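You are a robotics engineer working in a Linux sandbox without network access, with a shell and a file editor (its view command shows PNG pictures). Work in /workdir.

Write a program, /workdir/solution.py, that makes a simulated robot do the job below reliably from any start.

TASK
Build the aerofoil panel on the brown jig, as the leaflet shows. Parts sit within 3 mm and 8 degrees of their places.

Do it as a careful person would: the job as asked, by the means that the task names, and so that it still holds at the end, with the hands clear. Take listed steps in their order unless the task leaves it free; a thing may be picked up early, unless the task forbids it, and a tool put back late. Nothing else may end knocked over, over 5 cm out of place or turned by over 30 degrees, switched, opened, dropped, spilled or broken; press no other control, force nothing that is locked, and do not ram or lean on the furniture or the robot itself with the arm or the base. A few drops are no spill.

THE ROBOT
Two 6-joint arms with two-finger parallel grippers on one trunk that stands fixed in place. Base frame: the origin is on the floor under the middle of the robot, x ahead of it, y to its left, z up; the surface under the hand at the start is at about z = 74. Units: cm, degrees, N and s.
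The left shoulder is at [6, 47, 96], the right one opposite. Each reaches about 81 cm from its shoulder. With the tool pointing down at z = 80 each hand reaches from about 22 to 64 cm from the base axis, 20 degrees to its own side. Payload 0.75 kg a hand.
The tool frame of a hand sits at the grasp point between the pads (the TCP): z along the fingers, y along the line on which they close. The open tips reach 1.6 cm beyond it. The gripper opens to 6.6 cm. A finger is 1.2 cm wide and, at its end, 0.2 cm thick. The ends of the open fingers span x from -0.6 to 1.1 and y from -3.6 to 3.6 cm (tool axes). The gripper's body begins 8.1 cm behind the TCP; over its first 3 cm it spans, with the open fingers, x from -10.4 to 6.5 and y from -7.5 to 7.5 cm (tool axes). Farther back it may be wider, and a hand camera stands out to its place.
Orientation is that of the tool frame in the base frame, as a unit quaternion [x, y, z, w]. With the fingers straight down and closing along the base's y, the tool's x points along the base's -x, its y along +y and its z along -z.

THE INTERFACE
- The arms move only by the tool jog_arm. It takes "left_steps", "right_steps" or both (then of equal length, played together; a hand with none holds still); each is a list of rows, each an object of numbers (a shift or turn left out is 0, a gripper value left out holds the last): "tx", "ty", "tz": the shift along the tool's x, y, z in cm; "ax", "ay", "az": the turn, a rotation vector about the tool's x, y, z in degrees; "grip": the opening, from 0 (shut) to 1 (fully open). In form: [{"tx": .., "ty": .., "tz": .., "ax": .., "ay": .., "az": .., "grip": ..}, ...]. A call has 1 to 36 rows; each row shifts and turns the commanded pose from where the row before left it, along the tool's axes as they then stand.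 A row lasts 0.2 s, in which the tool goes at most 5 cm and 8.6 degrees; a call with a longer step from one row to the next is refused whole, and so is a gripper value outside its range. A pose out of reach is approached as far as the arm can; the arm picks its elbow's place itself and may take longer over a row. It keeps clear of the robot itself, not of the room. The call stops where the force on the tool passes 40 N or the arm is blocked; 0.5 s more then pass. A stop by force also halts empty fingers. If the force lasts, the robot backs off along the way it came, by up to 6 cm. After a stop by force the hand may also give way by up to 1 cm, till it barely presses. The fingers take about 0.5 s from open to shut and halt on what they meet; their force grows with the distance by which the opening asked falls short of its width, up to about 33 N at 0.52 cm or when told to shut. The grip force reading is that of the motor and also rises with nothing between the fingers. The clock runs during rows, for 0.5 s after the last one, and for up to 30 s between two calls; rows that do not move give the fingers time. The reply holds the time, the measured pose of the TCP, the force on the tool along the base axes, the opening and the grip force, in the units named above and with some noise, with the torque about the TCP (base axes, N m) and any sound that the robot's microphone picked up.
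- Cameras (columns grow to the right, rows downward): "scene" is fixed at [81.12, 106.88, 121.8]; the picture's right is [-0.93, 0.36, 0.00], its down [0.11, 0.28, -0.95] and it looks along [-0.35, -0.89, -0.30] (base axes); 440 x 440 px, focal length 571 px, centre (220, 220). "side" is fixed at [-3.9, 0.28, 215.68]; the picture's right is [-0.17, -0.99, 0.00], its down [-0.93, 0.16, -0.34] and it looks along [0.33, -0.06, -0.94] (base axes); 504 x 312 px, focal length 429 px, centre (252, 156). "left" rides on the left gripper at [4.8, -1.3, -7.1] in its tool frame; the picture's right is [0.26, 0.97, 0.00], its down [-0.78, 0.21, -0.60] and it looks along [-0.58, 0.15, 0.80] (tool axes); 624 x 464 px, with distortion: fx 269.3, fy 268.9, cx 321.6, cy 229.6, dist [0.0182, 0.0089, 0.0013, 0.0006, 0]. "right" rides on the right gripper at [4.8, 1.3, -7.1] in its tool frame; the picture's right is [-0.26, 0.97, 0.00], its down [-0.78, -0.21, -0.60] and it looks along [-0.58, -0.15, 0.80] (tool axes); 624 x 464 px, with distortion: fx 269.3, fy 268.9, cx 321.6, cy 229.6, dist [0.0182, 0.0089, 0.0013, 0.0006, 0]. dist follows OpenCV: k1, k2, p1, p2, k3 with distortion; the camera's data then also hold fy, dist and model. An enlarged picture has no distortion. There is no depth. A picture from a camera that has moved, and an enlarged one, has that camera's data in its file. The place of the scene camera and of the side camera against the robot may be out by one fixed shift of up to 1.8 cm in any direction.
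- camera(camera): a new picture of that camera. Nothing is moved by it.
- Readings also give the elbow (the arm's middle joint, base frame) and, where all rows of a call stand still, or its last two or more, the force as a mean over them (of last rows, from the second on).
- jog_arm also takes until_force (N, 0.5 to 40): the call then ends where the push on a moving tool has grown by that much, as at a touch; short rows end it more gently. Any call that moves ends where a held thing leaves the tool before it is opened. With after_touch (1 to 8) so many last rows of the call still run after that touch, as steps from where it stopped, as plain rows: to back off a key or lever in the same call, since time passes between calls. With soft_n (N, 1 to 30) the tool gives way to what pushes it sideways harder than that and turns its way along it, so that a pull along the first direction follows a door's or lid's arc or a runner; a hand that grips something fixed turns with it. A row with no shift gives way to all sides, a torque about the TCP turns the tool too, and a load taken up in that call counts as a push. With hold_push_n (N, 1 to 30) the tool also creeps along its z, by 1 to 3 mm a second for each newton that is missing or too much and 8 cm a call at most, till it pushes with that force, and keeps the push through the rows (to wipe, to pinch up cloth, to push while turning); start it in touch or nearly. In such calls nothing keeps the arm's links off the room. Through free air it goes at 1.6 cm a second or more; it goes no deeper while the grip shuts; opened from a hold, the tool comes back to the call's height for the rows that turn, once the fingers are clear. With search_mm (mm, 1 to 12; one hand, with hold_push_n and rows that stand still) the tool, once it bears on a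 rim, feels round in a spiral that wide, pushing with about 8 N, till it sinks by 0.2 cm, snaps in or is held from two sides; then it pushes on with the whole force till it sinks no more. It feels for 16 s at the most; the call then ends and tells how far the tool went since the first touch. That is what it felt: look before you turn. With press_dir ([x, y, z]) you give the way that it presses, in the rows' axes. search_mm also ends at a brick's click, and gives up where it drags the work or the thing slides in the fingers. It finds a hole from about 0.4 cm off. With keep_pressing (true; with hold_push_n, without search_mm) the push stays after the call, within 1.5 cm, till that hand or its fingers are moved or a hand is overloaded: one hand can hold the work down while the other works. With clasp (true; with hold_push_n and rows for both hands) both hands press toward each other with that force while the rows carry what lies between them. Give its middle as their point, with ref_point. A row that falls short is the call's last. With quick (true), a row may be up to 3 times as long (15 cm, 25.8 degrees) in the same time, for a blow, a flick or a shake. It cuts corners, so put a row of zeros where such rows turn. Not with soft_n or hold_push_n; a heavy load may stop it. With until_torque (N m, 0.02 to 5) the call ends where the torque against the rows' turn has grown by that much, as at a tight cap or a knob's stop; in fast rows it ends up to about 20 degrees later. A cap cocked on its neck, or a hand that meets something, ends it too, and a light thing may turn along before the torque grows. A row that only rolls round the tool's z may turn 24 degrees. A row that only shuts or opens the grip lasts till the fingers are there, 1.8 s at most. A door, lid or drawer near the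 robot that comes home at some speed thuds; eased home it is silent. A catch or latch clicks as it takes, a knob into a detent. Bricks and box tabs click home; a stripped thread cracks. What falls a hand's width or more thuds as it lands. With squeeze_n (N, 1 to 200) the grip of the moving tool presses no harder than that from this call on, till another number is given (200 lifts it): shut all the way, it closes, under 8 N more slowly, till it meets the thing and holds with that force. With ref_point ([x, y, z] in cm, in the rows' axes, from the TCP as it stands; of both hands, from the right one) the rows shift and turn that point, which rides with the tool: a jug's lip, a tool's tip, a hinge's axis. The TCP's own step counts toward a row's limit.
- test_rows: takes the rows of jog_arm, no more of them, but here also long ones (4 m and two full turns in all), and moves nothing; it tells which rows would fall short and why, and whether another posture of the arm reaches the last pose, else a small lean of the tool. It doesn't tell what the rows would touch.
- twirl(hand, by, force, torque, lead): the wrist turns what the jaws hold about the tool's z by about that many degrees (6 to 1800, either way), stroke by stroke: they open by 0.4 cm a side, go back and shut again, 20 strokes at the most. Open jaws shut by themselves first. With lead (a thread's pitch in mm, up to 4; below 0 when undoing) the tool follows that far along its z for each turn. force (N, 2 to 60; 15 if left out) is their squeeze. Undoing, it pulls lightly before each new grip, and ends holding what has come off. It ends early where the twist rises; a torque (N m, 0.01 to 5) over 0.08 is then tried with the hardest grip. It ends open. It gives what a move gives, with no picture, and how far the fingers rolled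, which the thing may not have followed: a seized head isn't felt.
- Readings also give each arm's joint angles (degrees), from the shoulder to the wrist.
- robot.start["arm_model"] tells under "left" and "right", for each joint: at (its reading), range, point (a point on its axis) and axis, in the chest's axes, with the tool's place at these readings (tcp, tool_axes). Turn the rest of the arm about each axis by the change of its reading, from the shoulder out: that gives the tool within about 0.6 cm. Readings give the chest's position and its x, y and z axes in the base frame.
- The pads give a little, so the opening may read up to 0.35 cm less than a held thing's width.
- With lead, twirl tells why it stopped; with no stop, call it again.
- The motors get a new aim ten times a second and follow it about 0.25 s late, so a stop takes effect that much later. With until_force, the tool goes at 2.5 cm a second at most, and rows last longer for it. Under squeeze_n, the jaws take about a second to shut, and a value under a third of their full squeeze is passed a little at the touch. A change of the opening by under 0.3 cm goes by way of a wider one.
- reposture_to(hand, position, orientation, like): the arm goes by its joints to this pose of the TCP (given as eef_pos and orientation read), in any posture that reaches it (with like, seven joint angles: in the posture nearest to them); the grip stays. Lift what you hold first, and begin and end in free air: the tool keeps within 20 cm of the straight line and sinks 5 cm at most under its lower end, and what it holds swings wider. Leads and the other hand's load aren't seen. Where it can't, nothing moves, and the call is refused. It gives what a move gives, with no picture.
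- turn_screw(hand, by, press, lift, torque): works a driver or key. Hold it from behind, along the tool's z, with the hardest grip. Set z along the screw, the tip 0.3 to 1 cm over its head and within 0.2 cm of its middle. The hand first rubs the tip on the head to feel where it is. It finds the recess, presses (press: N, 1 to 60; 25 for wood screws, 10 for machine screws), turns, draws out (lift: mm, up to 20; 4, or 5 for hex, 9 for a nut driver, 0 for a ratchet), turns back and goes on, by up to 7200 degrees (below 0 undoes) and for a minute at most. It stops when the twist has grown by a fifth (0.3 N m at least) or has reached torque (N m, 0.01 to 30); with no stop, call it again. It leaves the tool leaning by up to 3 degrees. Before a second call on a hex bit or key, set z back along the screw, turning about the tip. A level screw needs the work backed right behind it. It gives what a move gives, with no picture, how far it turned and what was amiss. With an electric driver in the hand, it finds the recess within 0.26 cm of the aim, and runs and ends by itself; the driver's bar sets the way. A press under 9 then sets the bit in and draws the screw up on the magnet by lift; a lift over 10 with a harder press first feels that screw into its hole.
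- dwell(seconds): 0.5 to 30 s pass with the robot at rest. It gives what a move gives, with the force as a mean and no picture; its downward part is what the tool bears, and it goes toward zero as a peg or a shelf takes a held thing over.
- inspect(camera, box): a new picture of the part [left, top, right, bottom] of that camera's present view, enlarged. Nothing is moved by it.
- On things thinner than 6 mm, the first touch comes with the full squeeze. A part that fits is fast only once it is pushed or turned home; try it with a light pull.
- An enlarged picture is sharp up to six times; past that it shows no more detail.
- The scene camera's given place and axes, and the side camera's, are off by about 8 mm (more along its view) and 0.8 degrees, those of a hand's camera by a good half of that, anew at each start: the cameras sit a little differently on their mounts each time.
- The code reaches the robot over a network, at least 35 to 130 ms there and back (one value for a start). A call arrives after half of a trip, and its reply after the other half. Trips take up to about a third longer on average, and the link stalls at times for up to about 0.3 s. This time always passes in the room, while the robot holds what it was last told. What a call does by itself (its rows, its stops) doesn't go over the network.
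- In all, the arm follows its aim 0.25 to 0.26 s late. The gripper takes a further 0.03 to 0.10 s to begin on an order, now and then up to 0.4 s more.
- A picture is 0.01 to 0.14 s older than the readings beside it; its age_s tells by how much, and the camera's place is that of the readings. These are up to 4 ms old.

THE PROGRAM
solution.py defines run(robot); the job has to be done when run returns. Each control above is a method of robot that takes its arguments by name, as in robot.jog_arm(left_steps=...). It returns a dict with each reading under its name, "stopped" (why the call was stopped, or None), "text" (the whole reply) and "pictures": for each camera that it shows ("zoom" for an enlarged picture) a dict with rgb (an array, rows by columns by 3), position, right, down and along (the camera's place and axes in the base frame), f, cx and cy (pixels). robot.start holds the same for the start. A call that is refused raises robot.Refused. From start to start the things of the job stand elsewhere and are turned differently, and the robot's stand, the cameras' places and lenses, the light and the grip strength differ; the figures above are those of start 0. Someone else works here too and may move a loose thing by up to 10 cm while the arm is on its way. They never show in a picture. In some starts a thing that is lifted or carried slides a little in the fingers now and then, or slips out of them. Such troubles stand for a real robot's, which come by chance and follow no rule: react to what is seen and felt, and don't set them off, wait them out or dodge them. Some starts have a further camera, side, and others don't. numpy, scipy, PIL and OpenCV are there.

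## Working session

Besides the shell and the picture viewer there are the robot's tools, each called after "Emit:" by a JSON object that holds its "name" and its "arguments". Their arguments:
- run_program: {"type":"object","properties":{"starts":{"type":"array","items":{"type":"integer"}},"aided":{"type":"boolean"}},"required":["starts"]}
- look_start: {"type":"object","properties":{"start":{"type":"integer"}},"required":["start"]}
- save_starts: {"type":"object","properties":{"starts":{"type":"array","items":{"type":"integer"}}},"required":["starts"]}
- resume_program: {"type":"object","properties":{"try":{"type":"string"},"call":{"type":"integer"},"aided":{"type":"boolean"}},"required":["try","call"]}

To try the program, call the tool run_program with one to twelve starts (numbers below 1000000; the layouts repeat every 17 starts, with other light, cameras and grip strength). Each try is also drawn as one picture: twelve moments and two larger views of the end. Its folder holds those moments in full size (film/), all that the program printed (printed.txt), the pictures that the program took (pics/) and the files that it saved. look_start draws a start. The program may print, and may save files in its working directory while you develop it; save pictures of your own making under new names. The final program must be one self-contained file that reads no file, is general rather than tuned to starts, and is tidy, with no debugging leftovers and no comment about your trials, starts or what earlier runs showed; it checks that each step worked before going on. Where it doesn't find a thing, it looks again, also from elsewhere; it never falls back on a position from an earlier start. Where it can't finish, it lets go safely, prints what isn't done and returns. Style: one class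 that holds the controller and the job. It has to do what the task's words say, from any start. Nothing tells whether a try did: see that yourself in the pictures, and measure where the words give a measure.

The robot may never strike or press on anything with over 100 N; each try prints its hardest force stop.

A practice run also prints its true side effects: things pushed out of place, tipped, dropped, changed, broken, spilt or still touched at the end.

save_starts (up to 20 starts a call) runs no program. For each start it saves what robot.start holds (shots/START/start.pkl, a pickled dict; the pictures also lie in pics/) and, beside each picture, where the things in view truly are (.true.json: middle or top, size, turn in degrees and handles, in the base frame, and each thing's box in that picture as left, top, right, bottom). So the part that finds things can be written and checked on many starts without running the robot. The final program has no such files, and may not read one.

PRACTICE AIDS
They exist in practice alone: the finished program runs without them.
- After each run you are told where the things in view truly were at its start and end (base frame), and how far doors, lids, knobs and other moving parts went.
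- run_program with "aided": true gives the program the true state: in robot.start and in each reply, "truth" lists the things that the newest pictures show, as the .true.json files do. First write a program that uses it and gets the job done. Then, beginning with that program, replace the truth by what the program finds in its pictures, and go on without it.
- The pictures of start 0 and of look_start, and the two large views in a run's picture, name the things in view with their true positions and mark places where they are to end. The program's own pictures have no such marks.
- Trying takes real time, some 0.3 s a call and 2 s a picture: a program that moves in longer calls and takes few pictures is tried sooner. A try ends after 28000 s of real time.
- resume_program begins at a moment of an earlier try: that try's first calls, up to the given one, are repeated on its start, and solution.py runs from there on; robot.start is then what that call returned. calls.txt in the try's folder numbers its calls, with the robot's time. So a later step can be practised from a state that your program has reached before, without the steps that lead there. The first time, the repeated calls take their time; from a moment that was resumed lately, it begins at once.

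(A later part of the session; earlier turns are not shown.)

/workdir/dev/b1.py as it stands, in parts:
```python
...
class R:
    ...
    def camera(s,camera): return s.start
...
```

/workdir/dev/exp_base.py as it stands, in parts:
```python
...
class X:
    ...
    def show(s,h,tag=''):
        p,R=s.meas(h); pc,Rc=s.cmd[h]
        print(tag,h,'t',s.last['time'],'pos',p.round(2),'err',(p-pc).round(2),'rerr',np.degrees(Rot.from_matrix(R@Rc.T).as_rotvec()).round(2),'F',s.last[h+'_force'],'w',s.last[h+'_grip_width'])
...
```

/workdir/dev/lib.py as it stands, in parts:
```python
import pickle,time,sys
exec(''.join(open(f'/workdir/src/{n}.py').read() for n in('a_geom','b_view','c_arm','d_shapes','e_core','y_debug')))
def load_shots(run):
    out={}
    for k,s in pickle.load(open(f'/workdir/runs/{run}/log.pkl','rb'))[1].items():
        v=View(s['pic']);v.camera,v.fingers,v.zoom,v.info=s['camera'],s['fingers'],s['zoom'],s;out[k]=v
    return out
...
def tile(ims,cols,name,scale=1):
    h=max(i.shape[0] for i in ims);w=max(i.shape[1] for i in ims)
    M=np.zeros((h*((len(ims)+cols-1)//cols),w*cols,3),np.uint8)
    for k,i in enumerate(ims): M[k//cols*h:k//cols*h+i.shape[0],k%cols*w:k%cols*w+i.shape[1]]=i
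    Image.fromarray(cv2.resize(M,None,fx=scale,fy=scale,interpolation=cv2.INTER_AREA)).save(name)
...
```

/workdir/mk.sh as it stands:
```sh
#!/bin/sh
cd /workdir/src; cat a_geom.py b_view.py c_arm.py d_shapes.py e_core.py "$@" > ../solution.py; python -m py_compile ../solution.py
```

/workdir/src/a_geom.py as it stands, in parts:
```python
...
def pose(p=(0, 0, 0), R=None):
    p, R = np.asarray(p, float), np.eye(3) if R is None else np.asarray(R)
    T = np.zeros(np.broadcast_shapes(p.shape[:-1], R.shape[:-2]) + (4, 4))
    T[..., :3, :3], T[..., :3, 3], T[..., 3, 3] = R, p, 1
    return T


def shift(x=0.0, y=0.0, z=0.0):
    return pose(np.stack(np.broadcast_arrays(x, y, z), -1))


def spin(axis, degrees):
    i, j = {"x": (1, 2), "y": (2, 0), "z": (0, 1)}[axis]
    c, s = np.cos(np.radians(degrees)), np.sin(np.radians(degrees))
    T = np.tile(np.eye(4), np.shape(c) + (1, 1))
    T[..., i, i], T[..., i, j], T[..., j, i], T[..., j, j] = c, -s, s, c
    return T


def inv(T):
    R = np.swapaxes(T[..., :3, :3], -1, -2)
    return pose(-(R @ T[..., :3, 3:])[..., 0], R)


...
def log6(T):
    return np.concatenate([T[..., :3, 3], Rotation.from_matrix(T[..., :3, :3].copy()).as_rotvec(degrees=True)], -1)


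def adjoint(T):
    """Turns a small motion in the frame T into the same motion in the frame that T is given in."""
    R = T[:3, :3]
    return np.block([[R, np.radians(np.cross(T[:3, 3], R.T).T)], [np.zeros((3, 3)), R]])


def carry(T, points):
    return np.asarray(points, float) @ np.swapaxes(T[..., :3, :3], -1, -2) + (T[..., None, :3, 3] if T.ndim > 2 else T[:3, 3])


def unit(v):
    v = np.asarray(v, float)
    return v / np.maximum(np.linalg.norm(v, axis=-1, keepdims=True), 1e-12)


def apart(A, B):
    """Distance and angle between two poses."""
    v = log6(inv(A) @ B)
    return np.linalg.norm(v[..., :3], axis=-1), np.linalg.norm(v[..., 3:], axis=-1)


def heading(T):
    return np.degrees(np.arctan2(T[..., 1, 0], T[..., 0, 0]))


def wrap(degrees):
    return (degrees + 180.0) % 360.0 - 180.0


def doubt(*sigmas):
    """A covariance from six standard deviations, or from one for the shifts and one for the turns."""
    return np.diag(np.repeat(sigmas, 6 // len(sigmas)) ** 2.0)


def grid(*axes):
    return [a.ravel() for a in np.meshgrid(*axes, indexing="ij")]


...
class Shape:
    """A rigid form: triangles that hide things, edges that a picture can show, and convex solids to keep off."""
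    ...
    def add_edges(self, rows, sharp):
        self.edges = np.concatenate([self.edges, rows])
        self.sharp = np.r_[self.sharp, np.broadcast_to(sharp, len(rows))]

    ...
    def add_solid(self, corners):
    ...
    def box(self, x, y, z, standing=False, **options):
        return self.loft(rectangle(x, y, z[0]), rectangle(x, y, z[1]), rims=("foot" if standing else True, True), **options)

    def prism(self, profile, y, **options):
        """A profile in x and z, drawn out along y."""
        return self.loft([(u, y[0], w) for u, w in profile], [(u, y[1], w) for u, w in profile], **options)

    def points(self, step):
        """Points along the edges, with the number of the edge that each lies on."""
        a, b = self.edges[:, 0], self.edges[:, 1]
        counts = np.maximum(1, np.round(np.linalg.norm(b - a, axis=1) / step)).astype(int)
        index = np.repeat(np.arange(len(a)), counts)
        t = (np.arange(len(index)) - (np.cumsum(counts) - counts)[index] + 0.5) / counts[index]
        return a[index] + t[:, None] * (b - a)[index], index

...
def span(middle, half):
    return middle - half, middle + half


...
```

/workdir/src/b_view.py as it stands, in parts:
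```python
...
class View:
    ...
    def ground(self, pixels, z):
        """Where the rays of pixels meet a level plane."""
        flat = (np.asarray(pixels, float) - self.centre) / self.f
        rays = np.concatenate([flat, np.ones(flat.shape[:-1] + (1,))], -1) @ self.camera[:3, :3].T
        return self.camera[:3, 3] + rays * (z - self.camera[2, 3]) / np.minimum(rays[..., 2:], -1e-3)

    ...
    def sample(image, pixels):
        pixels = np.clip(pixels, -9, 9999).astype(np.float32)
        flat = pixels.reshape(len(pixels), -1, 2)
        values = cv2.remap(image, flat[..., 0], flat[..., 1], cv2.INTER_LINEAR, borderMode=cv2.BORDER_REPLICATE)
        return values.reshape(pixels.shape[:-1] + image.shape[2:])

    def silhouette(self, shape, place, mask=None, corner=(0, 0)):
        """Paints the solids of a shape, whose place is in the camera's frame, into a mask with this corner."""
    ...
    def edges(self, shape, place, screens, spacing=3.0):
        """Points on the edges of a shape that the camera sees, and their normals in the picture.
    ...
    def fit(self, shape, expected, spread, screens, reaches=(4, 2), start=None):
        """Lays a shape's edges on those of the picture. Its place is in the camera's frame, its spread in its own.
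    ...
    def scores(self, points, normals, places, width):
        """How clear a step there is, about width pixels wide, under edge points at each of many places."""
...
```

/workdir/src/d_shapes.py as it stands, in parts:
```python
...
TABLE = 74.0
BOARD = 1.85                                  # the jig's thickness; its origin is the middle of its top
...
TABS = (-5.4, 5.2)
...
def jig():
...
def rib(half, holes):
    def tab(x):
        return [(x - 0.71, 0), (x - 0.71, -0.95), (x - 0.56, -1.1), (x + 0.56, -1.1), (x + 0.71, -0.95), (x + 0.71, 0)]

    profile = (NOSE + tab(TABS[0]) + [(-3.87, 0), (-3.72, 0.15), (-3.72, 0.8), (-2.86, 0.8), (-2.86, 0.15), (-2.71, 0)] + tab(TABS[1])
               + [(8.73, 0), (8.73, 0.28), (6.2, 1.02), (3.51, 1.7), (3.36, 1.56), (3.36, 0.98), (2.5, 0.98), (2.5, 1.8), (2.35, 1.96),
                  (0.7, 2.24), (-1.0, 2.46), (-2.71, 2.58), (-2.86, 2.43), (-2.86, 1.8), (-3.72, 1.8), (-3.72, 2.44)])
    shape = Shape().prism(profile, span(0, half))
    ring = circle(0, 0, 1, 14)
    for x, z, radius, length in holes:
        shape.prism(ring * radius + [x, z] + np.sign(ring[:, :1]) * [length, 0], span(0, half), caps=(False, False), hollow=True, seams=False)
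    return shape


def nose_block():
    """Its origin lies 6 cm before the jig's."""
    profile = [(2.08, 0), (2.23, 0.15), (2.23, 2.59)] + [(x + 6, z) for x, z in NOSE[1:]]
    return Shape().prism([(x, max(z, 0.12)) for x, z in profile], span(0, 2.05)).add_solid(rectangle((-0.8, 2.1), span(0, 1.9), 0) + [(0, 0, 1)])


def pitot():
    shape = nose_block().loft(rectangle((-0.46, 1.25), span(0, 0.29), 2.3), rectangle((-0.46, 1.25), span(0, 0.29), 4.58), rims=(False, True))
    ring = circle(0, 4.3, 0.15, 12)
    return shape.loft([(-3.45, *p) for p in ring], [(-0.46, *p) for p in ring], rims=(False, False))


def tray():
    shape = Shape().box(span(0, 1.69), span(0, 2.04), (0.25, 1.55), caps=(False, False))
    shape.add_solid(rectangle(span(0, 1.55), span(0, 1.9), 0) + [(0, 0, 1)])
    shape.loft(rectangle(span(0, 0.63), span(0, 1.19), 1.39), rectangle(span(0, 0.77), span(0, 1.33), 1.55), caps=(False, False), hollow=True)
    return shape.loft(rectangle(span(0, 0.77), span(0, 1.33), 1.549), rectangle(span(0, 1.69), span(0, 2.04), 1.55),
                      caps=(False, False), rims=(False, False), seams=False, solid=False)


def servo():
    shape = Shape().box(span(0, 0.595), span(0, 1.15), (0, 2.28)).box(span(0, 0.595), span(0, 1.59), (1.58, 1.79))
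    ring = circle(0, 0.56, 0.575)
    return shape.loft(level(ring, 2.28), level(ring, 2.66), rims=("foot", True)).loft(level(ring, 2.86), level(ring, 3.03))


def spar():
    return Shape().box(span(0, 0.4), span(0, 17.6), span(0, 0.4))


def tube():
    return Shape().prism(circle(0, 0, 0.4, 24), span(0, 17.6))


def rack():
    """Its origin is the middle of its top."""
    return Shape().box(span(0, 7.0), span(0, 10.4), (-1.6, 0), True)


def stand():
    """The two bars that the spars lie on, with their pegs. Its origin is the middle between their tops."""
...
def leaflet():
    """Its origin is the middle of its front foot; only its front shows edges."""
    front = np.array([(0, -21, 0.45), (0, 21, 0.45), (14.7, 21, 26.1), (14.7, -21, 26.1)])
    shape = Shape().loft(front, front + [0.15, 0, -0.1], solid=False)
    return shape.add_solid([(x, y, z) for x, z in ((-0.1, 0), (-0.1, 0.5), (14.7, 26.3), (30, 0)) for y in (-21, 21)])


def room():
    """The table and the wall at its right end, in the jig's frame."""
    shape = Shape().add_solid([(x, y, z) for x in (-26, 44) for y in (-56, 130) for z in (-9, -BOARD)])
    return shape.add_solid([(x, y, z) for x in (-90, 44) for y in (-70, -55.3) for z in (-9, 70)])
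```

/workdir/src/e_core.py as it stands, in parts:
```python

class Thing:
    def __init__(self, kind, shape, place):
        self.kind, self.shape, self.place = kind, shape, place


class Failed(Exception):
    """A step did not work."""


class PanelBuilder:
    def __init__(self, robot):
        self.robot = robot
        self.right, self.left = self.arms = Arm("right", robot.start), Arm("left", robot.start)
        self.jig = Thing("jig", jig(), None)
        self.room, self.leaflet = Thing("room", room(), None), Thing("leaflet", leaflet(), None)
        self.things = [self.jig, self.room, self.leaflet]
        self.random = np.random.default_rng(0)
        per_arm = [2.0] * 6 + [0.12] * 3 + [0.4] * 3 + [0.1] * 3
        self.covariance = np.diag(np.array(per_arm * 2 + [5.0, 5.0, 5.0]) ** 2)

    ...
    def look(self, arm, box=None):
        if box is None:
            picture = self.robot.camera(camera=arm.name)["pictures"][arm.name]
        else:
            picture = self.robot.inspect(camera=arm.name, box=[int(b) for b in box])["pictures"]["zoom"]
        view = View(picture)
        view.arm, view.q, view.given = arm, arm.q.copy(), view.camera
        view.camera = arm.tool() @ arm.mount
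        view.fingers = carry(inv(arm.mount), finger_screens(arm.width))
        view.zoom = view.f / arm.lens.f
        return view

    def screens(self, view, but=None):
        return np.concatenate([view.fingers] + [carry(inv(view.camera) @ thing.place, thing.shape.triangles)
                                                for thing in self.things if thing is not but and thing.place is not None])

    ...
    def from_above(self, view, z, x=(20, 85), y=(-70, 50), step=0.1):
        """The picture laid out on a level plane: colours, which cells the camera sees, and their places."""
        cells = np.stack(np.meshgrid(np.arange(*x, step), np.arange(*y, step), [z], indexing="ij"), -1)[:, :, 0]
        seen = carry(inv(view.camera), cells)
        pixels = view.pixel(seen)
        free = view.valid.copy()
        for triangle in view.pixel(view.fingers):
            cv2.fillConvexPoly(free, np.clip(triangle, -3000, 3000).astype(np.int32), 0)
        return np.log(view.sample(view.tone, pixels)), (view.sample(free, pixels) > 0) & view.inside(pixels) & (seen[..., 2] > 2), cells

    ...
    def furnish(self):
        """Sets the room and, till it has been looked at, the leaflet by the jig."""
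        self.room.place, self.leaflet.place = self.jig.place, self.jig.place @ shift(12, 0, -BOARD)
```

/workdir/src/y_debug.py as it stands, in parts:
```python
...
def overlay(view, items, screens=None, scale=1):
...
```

View /workdir/tmp/m.png

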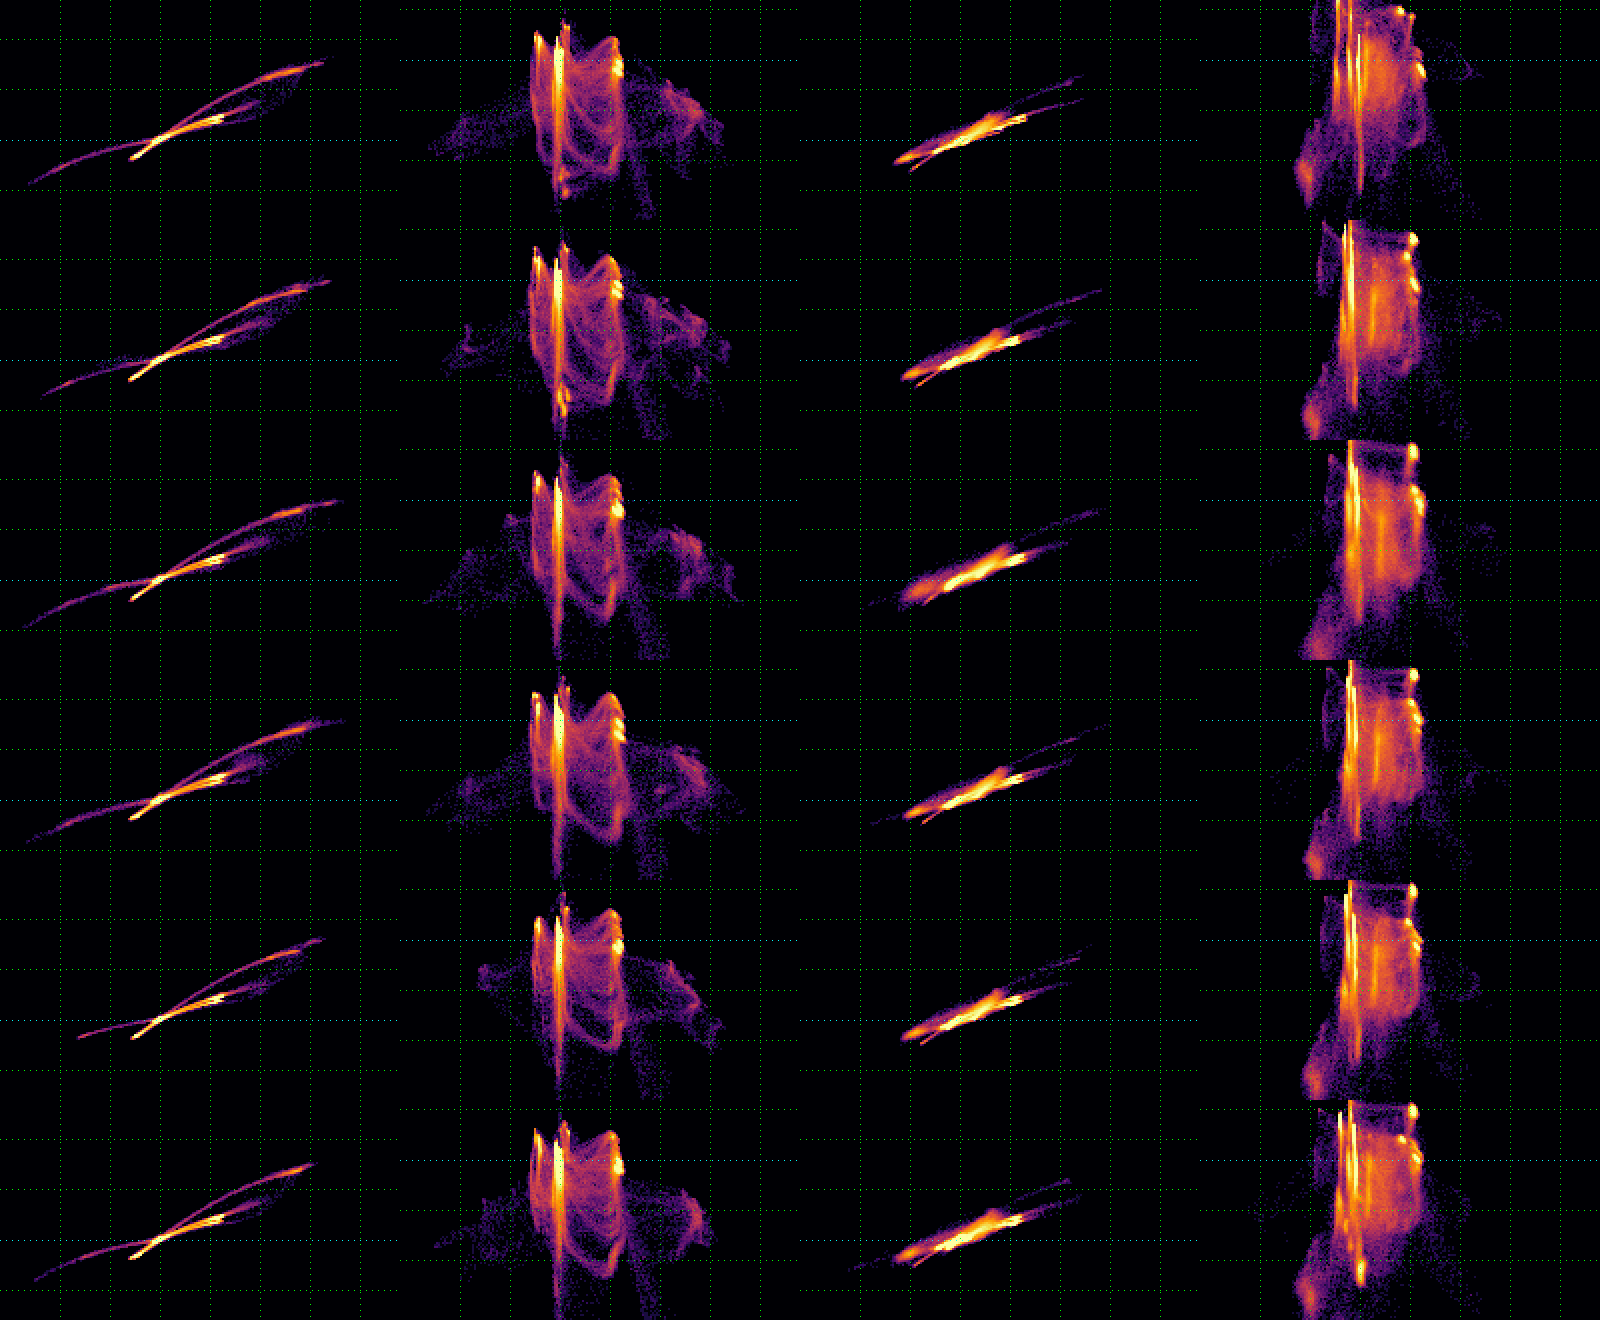

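```bash
cd /workdir/src; python - <<'E'
s=open('d_shapes.py').read()
s=s.replace('''    shape = Shape().prism(profile, span(0, half))
''','''    shape = Shape().prism(profile, span(0, half), solid=False)
    for ring in ([p for p in profile if p[1] >= 0], tab(TABS[0]), tab(TABS[1])):
        shape.add_solid([(x, y, z) for x, z in ring for y in span(0, half)])
''')
s=s.replace('''def rack():
    """Its origin is the middle of its top."""
    return Shape().box(span(0, 7.0), span(0, 10.4), (-1.6, 0), True)
''','''def rack():
    """Its origin is the middle of its top."""
    return Shape().box(span(0, 7.0), span(0, 10.4), (-1.6, 0), True)
''')
open('d_shapes.py','w').write(s)
s=open('a_geom.py').read()
s=s.replace('''    def points(self, step):''','''    def add(self, other, place):
        self.triangles = np.concatenate([self.triangles, carry(place, other.triangles)])
        self.add_edges(np.concatenate([carry(place, other.edges[:, :2]), other.edges[:, 2:] @ place[:3, :3].T], 1), other.sharp)
        return self

    def rests(self):
        """The poses in which the shape lies still on the plane z = 0, with its middle over the origin."""
        hull, middle = ConvexHull(self.cloud), self.solids[0][0].mean(0)
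        found = []
        for plane in hull.equations[np.argsort(hull.equations[:, 2])]:
            height = -(plane[:3] @ middle + plane[3])
            foot = middle + (height - 0.002) * plane[:3]
            if (hull.equations[:, :3] @ foot + hull.equations[:, 3]).max() < 0 and all(T[2, :3] @ plane[:3] > -0.97 for T in found):
                turn = Rotation.align_vectors([[0, 0, -1]], [plane[:3]])[0].as_matrix()
                found.append(pose([0, 0, height], turn) @ pose(-middle))
        return np.array(found)

    def points(self, step):''')
open('a_geom.py','w').write(s)
s=open('e_core.py').read()
a=s.index('class Thing:');b=s.index('class Failed')
s=s[:a]+s[b:]
s=s.replace('Thing("jig", jig(), None)','Thing(jig())').replace('Thing("room", room(), None), Thing("leaflet", leaflet(), None)','Thing(room()), Thing(leaflet())')
s=s.replace('''        self.things = [self.jig, self.room, self.leaflet]
''','''        self.rack, self.stand = Thing(rack()), Thing(stand())
        self.things = [self.jig, self.room, self.leaflet, self.rack, self.stand]
        self.kinds = kinds()
''')
s=s.replace('''        view.zoom = view.f / arm.lens.f
''','''        view.zoom, view.free = view.f / arm.lens.f, view.valid.copy()
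        for triangle in view.pixel(view.fingers):
            cv2.fillConvexPoly(view.free, np.clip(triangle, -3000, 3000).astype(np.int32), 0)
''')
s=s.replace('''        free = view.valid.copy()
        for triangle in view.pixel(view.fingers):
            cv2.fillConvexPoly(free, np.clip(triangle, -3000, 3000).astype(np.int32), 0)
        return np.log(view.sample(view.tone, pixels)), (view.sample(free, pixels) > 0)''','''        return np.log(view.sample(view.tone, pixels)), (view.sample(view.free, pixels) > 0)''')
open('e_core.py','w').write(s)
E
cat > d_kinds.py <<'E'


class Kind:
    """A kind of part: its form, and its colour by warmth (red over blue), redness (over green) and brightness."""

    def __init__(self, name, shape, colour, turns=()):
        self.name, self.shape, self.colour = name, shape, colour
        self.turns = np.array([np.eye(4), *turns])       # those that leave it looking the same
        self.long = np.ptp(shape.cloud[:, 1]) > 30
        self.rests = shape.rests()


def kinds():
    ends = (np.eye(4), spin("z", 180))
    return {kind.name: kind for kind in (
        Kind("spruce spar", spar(), lambda warm, red, bright: (warm > 0.32) & (red < 0.4),
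             [end @ spin("y", roll) for end in ends for roll in (0, 90, 180, 270)][1:]),
        Kind("carbon tube", tube(), lambda warm, red, bright: (bright < -0.5) & (abs(warm) < 0.25), ends[1:]),
        Kind("plywood rib", rib(0.2, [(-5.89, 1.16, 0.58, 0), (-0.23, 1.13, 0.51, 1.22)]),
             lambda warm, red, bright: (warm > 0.15) & (warm < 0.46)),
        Kind("end rib", rib(0.3, [(-0.3, 1.55, 0.25, 0)]), lambda warm, red, bright: (warm < -0.15) & (bright < -0.6)),
        Kind("foam block", nose_block(), lambda warm, red, bright: (warm < -0.12) & (warm > -0.45) & (red < 0.48 * warm)),
        Kind("tray", tray(), lambda warm, red, bright: (bright > 0.11) & (abs(warm - 0.05) < 0.14), ends[1:]),
        Kind("servo", servo(), lambda warm, red, bright: (warm < -0.42) & (bright > -1.05)),
        Kind("pitot block", pitot(), lambda warm, red, bright: (warm > 0.8) & (red > 0.42)))}


class Thing:
    """Something in the room. A part has a kind, and a seat once it lies where it belongs."""

    def __init__(self, shape, place=None, kind=None):
        self.shape, self.place, self.kind = shape, place, kind
        self.seat, self.merit = None, 0.0
E
cat > f_find.py <<'E'

    # ------------------------------------------------------------ finding the things

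    def read_colours(self, view):
        """Gives a view its colours as against the table's, and marks the pixels where a loose part could show."""
        pixels = np.stack(np.meshgrid(np.arange(view.width), np.arange(view.height)), -1)
        x, y, _ = np.moveaxis(carry(inv(self.jig.place), view.ground(pixels, TABLE + 0.5)), -1, 0)
        to_camera, covered = inv(view.camera), np.zeros_like(view.free)
        view.board = view.silhouette(self.board, to_camera @ self.jig.place) > 0
        view.silhouette(self.fittings, to_camera @ self.jig.place, covered)
        for thing in self.things:
            if thing.place is not None and thing not in (self.jig, self.room) and (thing.kind is None or thing.seat is not None):
                view.silhouette(thing.shape, to_camera @ thing.place, covered)
        view.open = ((x > -27) & (x < 40) & (y > -55) & (y < 46) & (view.free > 0)
                     & (cv2.dilate(covered, np.ones((3, 3), np.uint8)) == 0))
        colour, table = np.log(view.tone - 15), view.open & ~view.board
        if table.sum() > 4000:
            colour -= np.median(colour[table], 0)
        elif view.board.any():
            colour -= np.median(colour[view.board], 0) - [0.22, 0.02, -0.35]
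        bright = colour.mean(2)
        coarse = np.where(table, np.clip(bright * 200 + 128, 0, 255), 128).astype(np.uint8)[::6, ::6]
        around = cv2.resize(cv2.medianBlur(np.ascontiguousarray(coarse), 25), bright.shape[::-1])
        view.colours = colour[..., 0] - colour[..., 2], colour[..., 0] - colour[..., 1], bright - (around - 128.0) / 200

    def refine(self, view, thing, place, spread, reaches=(4, 2), start=None):
        """Fits a thing in a picture near a place in the room: its place, covariance, share and number of edge points."""
        to_camera = inv(view.camera)
        place, *rest = view.fit(thing.shape, to_camera @ place, spread, self.screens(view, thing), reaches,
                                None if start is None else to_camera @ start)
        return view.camera @ place, *rest

    def sweep(self, views, thing, guess, reach, turn, step=0.25):
        """Finds an upright fixture about a guess by its edges, coarse to fine."""
        for size in (4, 2, 1):
            across = np.arange(-reach, reach + 0.01, step * size)
            x, y, yaw = grid(across, across, np.arange(-turn, turn + 0.01, min(turn, 0.7 * size)))
            places = guess @ shift(x, y) @ spin("z", yaw)
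            guess = places[sum(view.scores(*view.edges(thing.shape, inv(view.camera) @ guess, view.fingers, 14),
                                           inv(view.camera) @ places, 1.2 * size) for view in views).argmax()]
            reach, turn = step * size * 1.5, min(turn, 1.05 * size)
        shares = []
        for view in views:
            guess, _, share, _ = self.refine(view, thing, guess, doubt(0.2, 0.2, 0.05, 0.1, 0.1, 0.5))
            shares.append(share)
        return guess, max(shares)

    @staticmethod
    def lying(place, slack=1.0):
        """The covariance, in its own frame, of a part that lies on a level surface."""
        A = adjoint(inv(pose(R=place[:3, :3])))
        return A @ doubt(0.4 * slack, 0.4 * slack, 0.1, 0.6, 0.6, 6 * slack) @ A.T

    def blobs(self, view, kind):
        """The patches of a kind's colour that are about its size: where each lies, and its mask."""
        mask = (kind.colour(*view.colours) & view.open).astype(np.uint8)
        mask = cv2.morphologyEx(cv2.morphologyEx(mask, cv2.MORPH_OPEN, np.ones((3, 3), np.uint8)), cv2.MORPH_CLOSE, np.ones((7, 7), np.uint8))
        sizes = np.sort(np.ptp(kind.shape.cloud, axis=0))
        for outline in cv2.findContours(mask, cv2.RETR_EXTERNAL, cv2.CHAIN_APPROX_NONE)[0]:
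            outline = cv2.convexHull(outline)
            pixel = outline[:, 0].astype(float).mean(0)
            middle = view.ground(pixel, TABLE + 1.3)
            rays = unit(view.ground(outline[:, 0], TABLE) - view.camera[:3, 3]) * np.linalg.norm(middle - view.camera[:3, 3])
            area = np.linalg.norm(np.cross(rays - rays.mean(0), np.roll(rays, 1, 0) - rays.mean(0)).sum(0)) / 2
            if 0.18 < area / (sizes[1] * sizes[2]) < 1.9:
                yield middle, cv2.fillConvexPoly(np.zeros_like(mask), outline, 1)

    def explain(self, view, thing, mask, count):
        """The resting poses of a part that best fill a patch, each with its merit, the best first."""
        left, top, width, height = cv2.boundingRect(mask)
        margin = max(width, height) // 2 + 4
        window = np.s_[max(top - margin, 0):top + height + margin, max(left - margin, 0):left + width + margin]
        corner, patch = (window[1].start, window[0].start), mask[window] > 0
        rows, columns = np.nonzero(patch)
        centre, to_camera = np.array([columns.mean(), rows.mean()]) + corner, inv(view.camera)
        on_board = abs(carry(inv(self.jig.place), view.ground(centre, TABLE + BOARD + 1))[:2]).__lt__((9.5, 19)).all()
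        floor, known = TABLE + BOARD * on_board, view.open[window] | patch

        def drawn(place):
            return (view.silhouette(thing.shape, to_camera @ place, np.zeros(patch.shape, np.uint8), corner) > 0) & known

        def overlap(place):
            own = drawn(place)
            return (own & patch).sum() / (patch.sum() + 0.5 * (own & ~patch).sum())

        guesses = []
        for k, rest in enumerate(thing.kind.rests):
            half = carry(rest, thing.shape.solids[0][0])[:, 2].mean()
            middle = view.ground(centre, floor + half)
            for yaw in range(0, 360, 15):
                place = shift(*middle[:2], floor) @ spin("z", yaw) @ rest
                rows, columns = np.nonzero(drawn(place))
                if len(rows):
                    place = pose(middle - view.ground(np.array([columns.mean(), rows.mean()]) + corner, floor + half)) @ place
                    guesses.append((overlap(place) + 0.05 * (k == 0), k, place))
        results = []
        for _, k, place in sorted(guesses, key=lambda guess: -guess[0]):
            if len(results) < count and all(apart(place, other @ thing.kind.turns)[1].min() > 25 for _, other in results):
                place, _, share, found = self.refine(view, thing, place, self.lying(place), (6, 3, 2))
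                results.append((overlap(place) + share + 0.02 * found / np.sqrt(patch.sum()) + 0.08 * (k == 0), place))
        return sorted(results, key=lambda result: -result[0])
E
cd ..; sed -i 's/d_shapes.py e_core.py/d_shapes.py d_kinds.py e_core.py f_find.py/' mk.sh; cd dev; sed -i "s/'d_shapes','e_core'/'d_shapes','d_kinds','e_core','f_find'/" lib.py
python - <<'E'
s=open('../src/e_core.py').read()
s=s.replace('''        self.jig = Thing(jig())
''','''        self.jig, self.board, self.fittings = Thing(jig()), Shape(), Shape()
        self.board.solids, self.fittings.solids = self.jig.shape.solids[:1], self.jig.shape.solids[1:]
''')
open('../src/e_core.py','w').write(s)
s=open('lib.py').read()
s=s.replace("s['zoom'],s;out[k]=v","s['zoom'],s;out[k]=v;v.free=v.valid.copy()\n        for t in v.pixel(v.fingers): cv2.fillConvexPoly(v.free,np.clip(t,-3000,3000).astype(np.int32),0)")
s+='''
import json,glob
class Stub: pass
def builder(st,J=None):
    r=Stub();r.start=pickle.load(open(f'/workdir/shots/{st%17}/start.pkl','rb'));B=PanelBuilder(r)
    if J is not None: B.jig.place=J;B.furnish()
    return B
def truth(st):
    T={}
    for f in glob.glob(f'/workdir/shots/{st%17}/pics/*.true.json'):
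        for t in json.load(open(f))['things']: T[tuple(t['centre'])]=t
    return list(T.values())
'''
open('lib.py','w').write(s)
E
cat > d2.py <<'E'
from lib import *
ims=[]
for st in map(int,sys.argv[1:]):
    V=load_shots(f'015_start{st}');B=builder(st,V['a0'].info['jig']);J=B.jig.place
    if st==1: print({k:len(x.rests) for k,x in B.kinds.items()})
    t=time.time()
    B.leaflet.place=None
    W,sh=B.sweep([V['a0'],V['b0']],B.leaflet,J@shift(17,0,-BOARD),7,20);B.leaflet.place=W;print(st,'leaflet',log6(inv(J)@W)[[0,1,5]],round(sh,2),end=' ')
    W,sh=B.sweep([V['a5'],V['b3']],B.stand,J@shift(-17.3,0,-.65),2,2);B.stand.place=W;print('stand',log6(inv(J)@W)[[0,1,5]],round(sh,2),round(time.time()-t,1))
    tr=[x for x in truth(st) if 'foam' in x['name']]
    for k in 'a0 a1 a2 a3 a4 a5 b3'.split():
        v=V[k];B.read_colours(v);items=[(B.leaflet.shape,inv(v.camera)@B.leaflet.place),(B.stand.shape,inv(v.camera)@B.stand.place)];out=''
        for name in('foam block','tray','servo','pitot block'):
            kind=B.kinds[name]
            for mid,mask in B.blobs(v,kind):
                d=np.linalg.norm(mid-v.camera[:3,3])
                if d>48: continue
                t=time.time();r=B.explain(v,Thing(kind.shape,None,kind),mask,5);W=r[0][1];items.append((kind.shape,inv(v.camera)@W))
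                out+=f' {name[0]}{r[0][0]:.2f}/{r[1][0]:.2f}'+('' if W[2,2]>.99 else '!')
                if name[0]=='f':
                    x=min(tr,key=lambda x:np.linalg.norm(x['centre']-W[:3,3]))
                    if np.linalg.norm(x['centre']-W[:3,3])<3: out+=f"({wrap(heading(W)-x['yaw']-90):.0f})"
        print('  ',k,out,round(time.time()-t,2))
        if k in('a0','a2','a4','a5'): ims.append(overlay(v,items)[:330])
tile(ims[:15],3,'../tmp/m.png')
E
python d2.py 1 2 4 5
```

```text
{'spruce spar': 6, 'carbon tube': 26, 'plywood rib': 4, 'end rib': 4, 'foam block': 5, 'tray': 8, 'servo': 10, 'pitot block': 7}
1 leaflet [17.53 -4.29  2.93] 0.73 stand [-15.49   0.04  -1.43] 0.48 0.2
   a0  f1.90/1.61 f1.52/1.34 f1.84/1.65(0) f1.27/1.25!(-148) f1.83/1.68(0) 0.06
   a1  f1.94/1.63 t1.28/0.98! t0.83/0.82! 0.07
   a2  f2.07/1.66 f1.91/1.60(0) f2.06/1.81(-0) f1.33/1.19!(17) f1.82/1.77!(91) t0.98/0.90! 0.09
   a3  f2.06/1.81 f2.00/1.77(-0) f2.03/1.49(-0) f1.81/1.47(0) f1.86/1.48(1) t0.72/0.70 s1.64/1.50 p1.83/1.74 0.09
   a4  f1.90/1.80(0) f2.03/1.76(0) f1.81/1.49(1) f1.91/1.71(0) t0.66/0.62! t0.68/0.65! t1.74/1.63 s1.57/1.38 p1.93/1.52 0.09
   a5  f1.87/1.67(1) f1.95/1.42(0) t0.92/0.92 t0.83/0.74! t1.80/1.60 t0.69/0.65! t0.73/0.71! t0.96/0.93! p1.88/1.86 0.09
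   b3  t1.01/0.94 t0.70/0.69 t0.75/0.75! 0.07
2 leaflet [16.37  6.26 -6.93] 0.92 stand [-17.31  -0.11  -0.1 ] 0.78 0.2
   a0  f1.98/1.50(-0) f1.90/1.66(-0) 0.06
   a1  f1.83/1.81(180) 0.05
   a2  f2.04/1.57(-0) f1.84/1.70(-0) 0.06
   a3  f2.04/1.64(0) f1.46/1.25(-8) f1.97/1.68(0) f1.90/1.55 f2.04/1.96(1) 0.05
   a4  f2.05/1.87(-0) f1.94/1.63(-0) f1.97/1.83(0) f2.08/1.66(1) f1.81/1.80(-0) t1.78/1.70 p1.85/1.38 0.1
   a5  f1.99/1.83(0) f2.03/1.91 f1.97/1.64(0) f1.92/1.66(-0) t0.88/0.84! t1.45/1.27 t0.74/0.55! t0.75/0.69! t0.93/0.93! s1.68/1.65 p2.02/1.98 0.1
   b3  t0.86/0.84! 0.07
4 leaflet [23.51  2.43  5.17] 0.82 stand [-17.15   0.06  -0.15] 0.69 0.2
   a0  f1.99/1.71(-0) f1.59/1.36 f1.50/1.36 f1.83/1.79 f1.92/1.73(0) f1.95/1.67(-0) t1.74/1.55 t0.70/0.69 0.08
   a1  f1.96/1.58(-1) f2.06/1.65 t1.78/1.49 t1.29/1.27 t0.92/0.90! 0.07
   a2  f1.87/1.62(-1) f1.87/1.51 f1.84/1.62(0) f1.89/1.76(-0) t1.39/1.12! t0.81/0.79! 0.06
   a3  f2.04/1.70(-1) f2.04/1.62 f1.90/1.47(-0) f1.95/1.59(0) f1.33/1.29!(109) 0.05
   a4  f2.06/2.05 f2.00/2.00(-0) f1.88/1.68(0) t0.95/0.93 s1.46/1.46 p1.80/1.50 0.09
   a5  f2.08/1.83(1) f2.02/1.75(-0) f1.93/1.62(1) t0.80/0.79 t0.92/0.83! s1.59/1.54 p1.95/1.56 0.09
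   b3  t0.72/0.70 0.08
5 leaflet [18.61 -7.21  6.13] 0.74 stand [-15.53  -0.02  -1.71] 0.51 0.2
   a0  f2.04/1.76(-0) f2.02/1.55(0) f1.89/1.71(1) t1.31/1.20! 0.07
   a1  f1.91/1.43(-0) f1.99/1.77(1) t1.06/1.01! t0.88/0.83 0.07
   a2  f1.96/1.75(-0) f1.97/1.68(0) f1.92/1.58(0) f1.78/1.59(1) t1.20/0.99! 0.09
   a3  f1.93/1.60(0) f2.00/1.78(-0) f2.01/1.69(0) f1.92/1.67(-0) f1.79/1.79(-90) t1.83/1.81 0.08
   a4  f2.00/1.68(0) f1.94/1.72(0) f1.96/1.45(-0) f1.98/1.64 t0.76/0.76! t0.73/0.73! s1.72/1.64 p1.85/1.52 0.09
   a5  f2.03/1.66 t0.83/0.77! t0.81/0.79 t1.07/1.04! s1.67/1.58 p1.87/1.52 0.09
   b3  t0.73/0.52! 0.1
```

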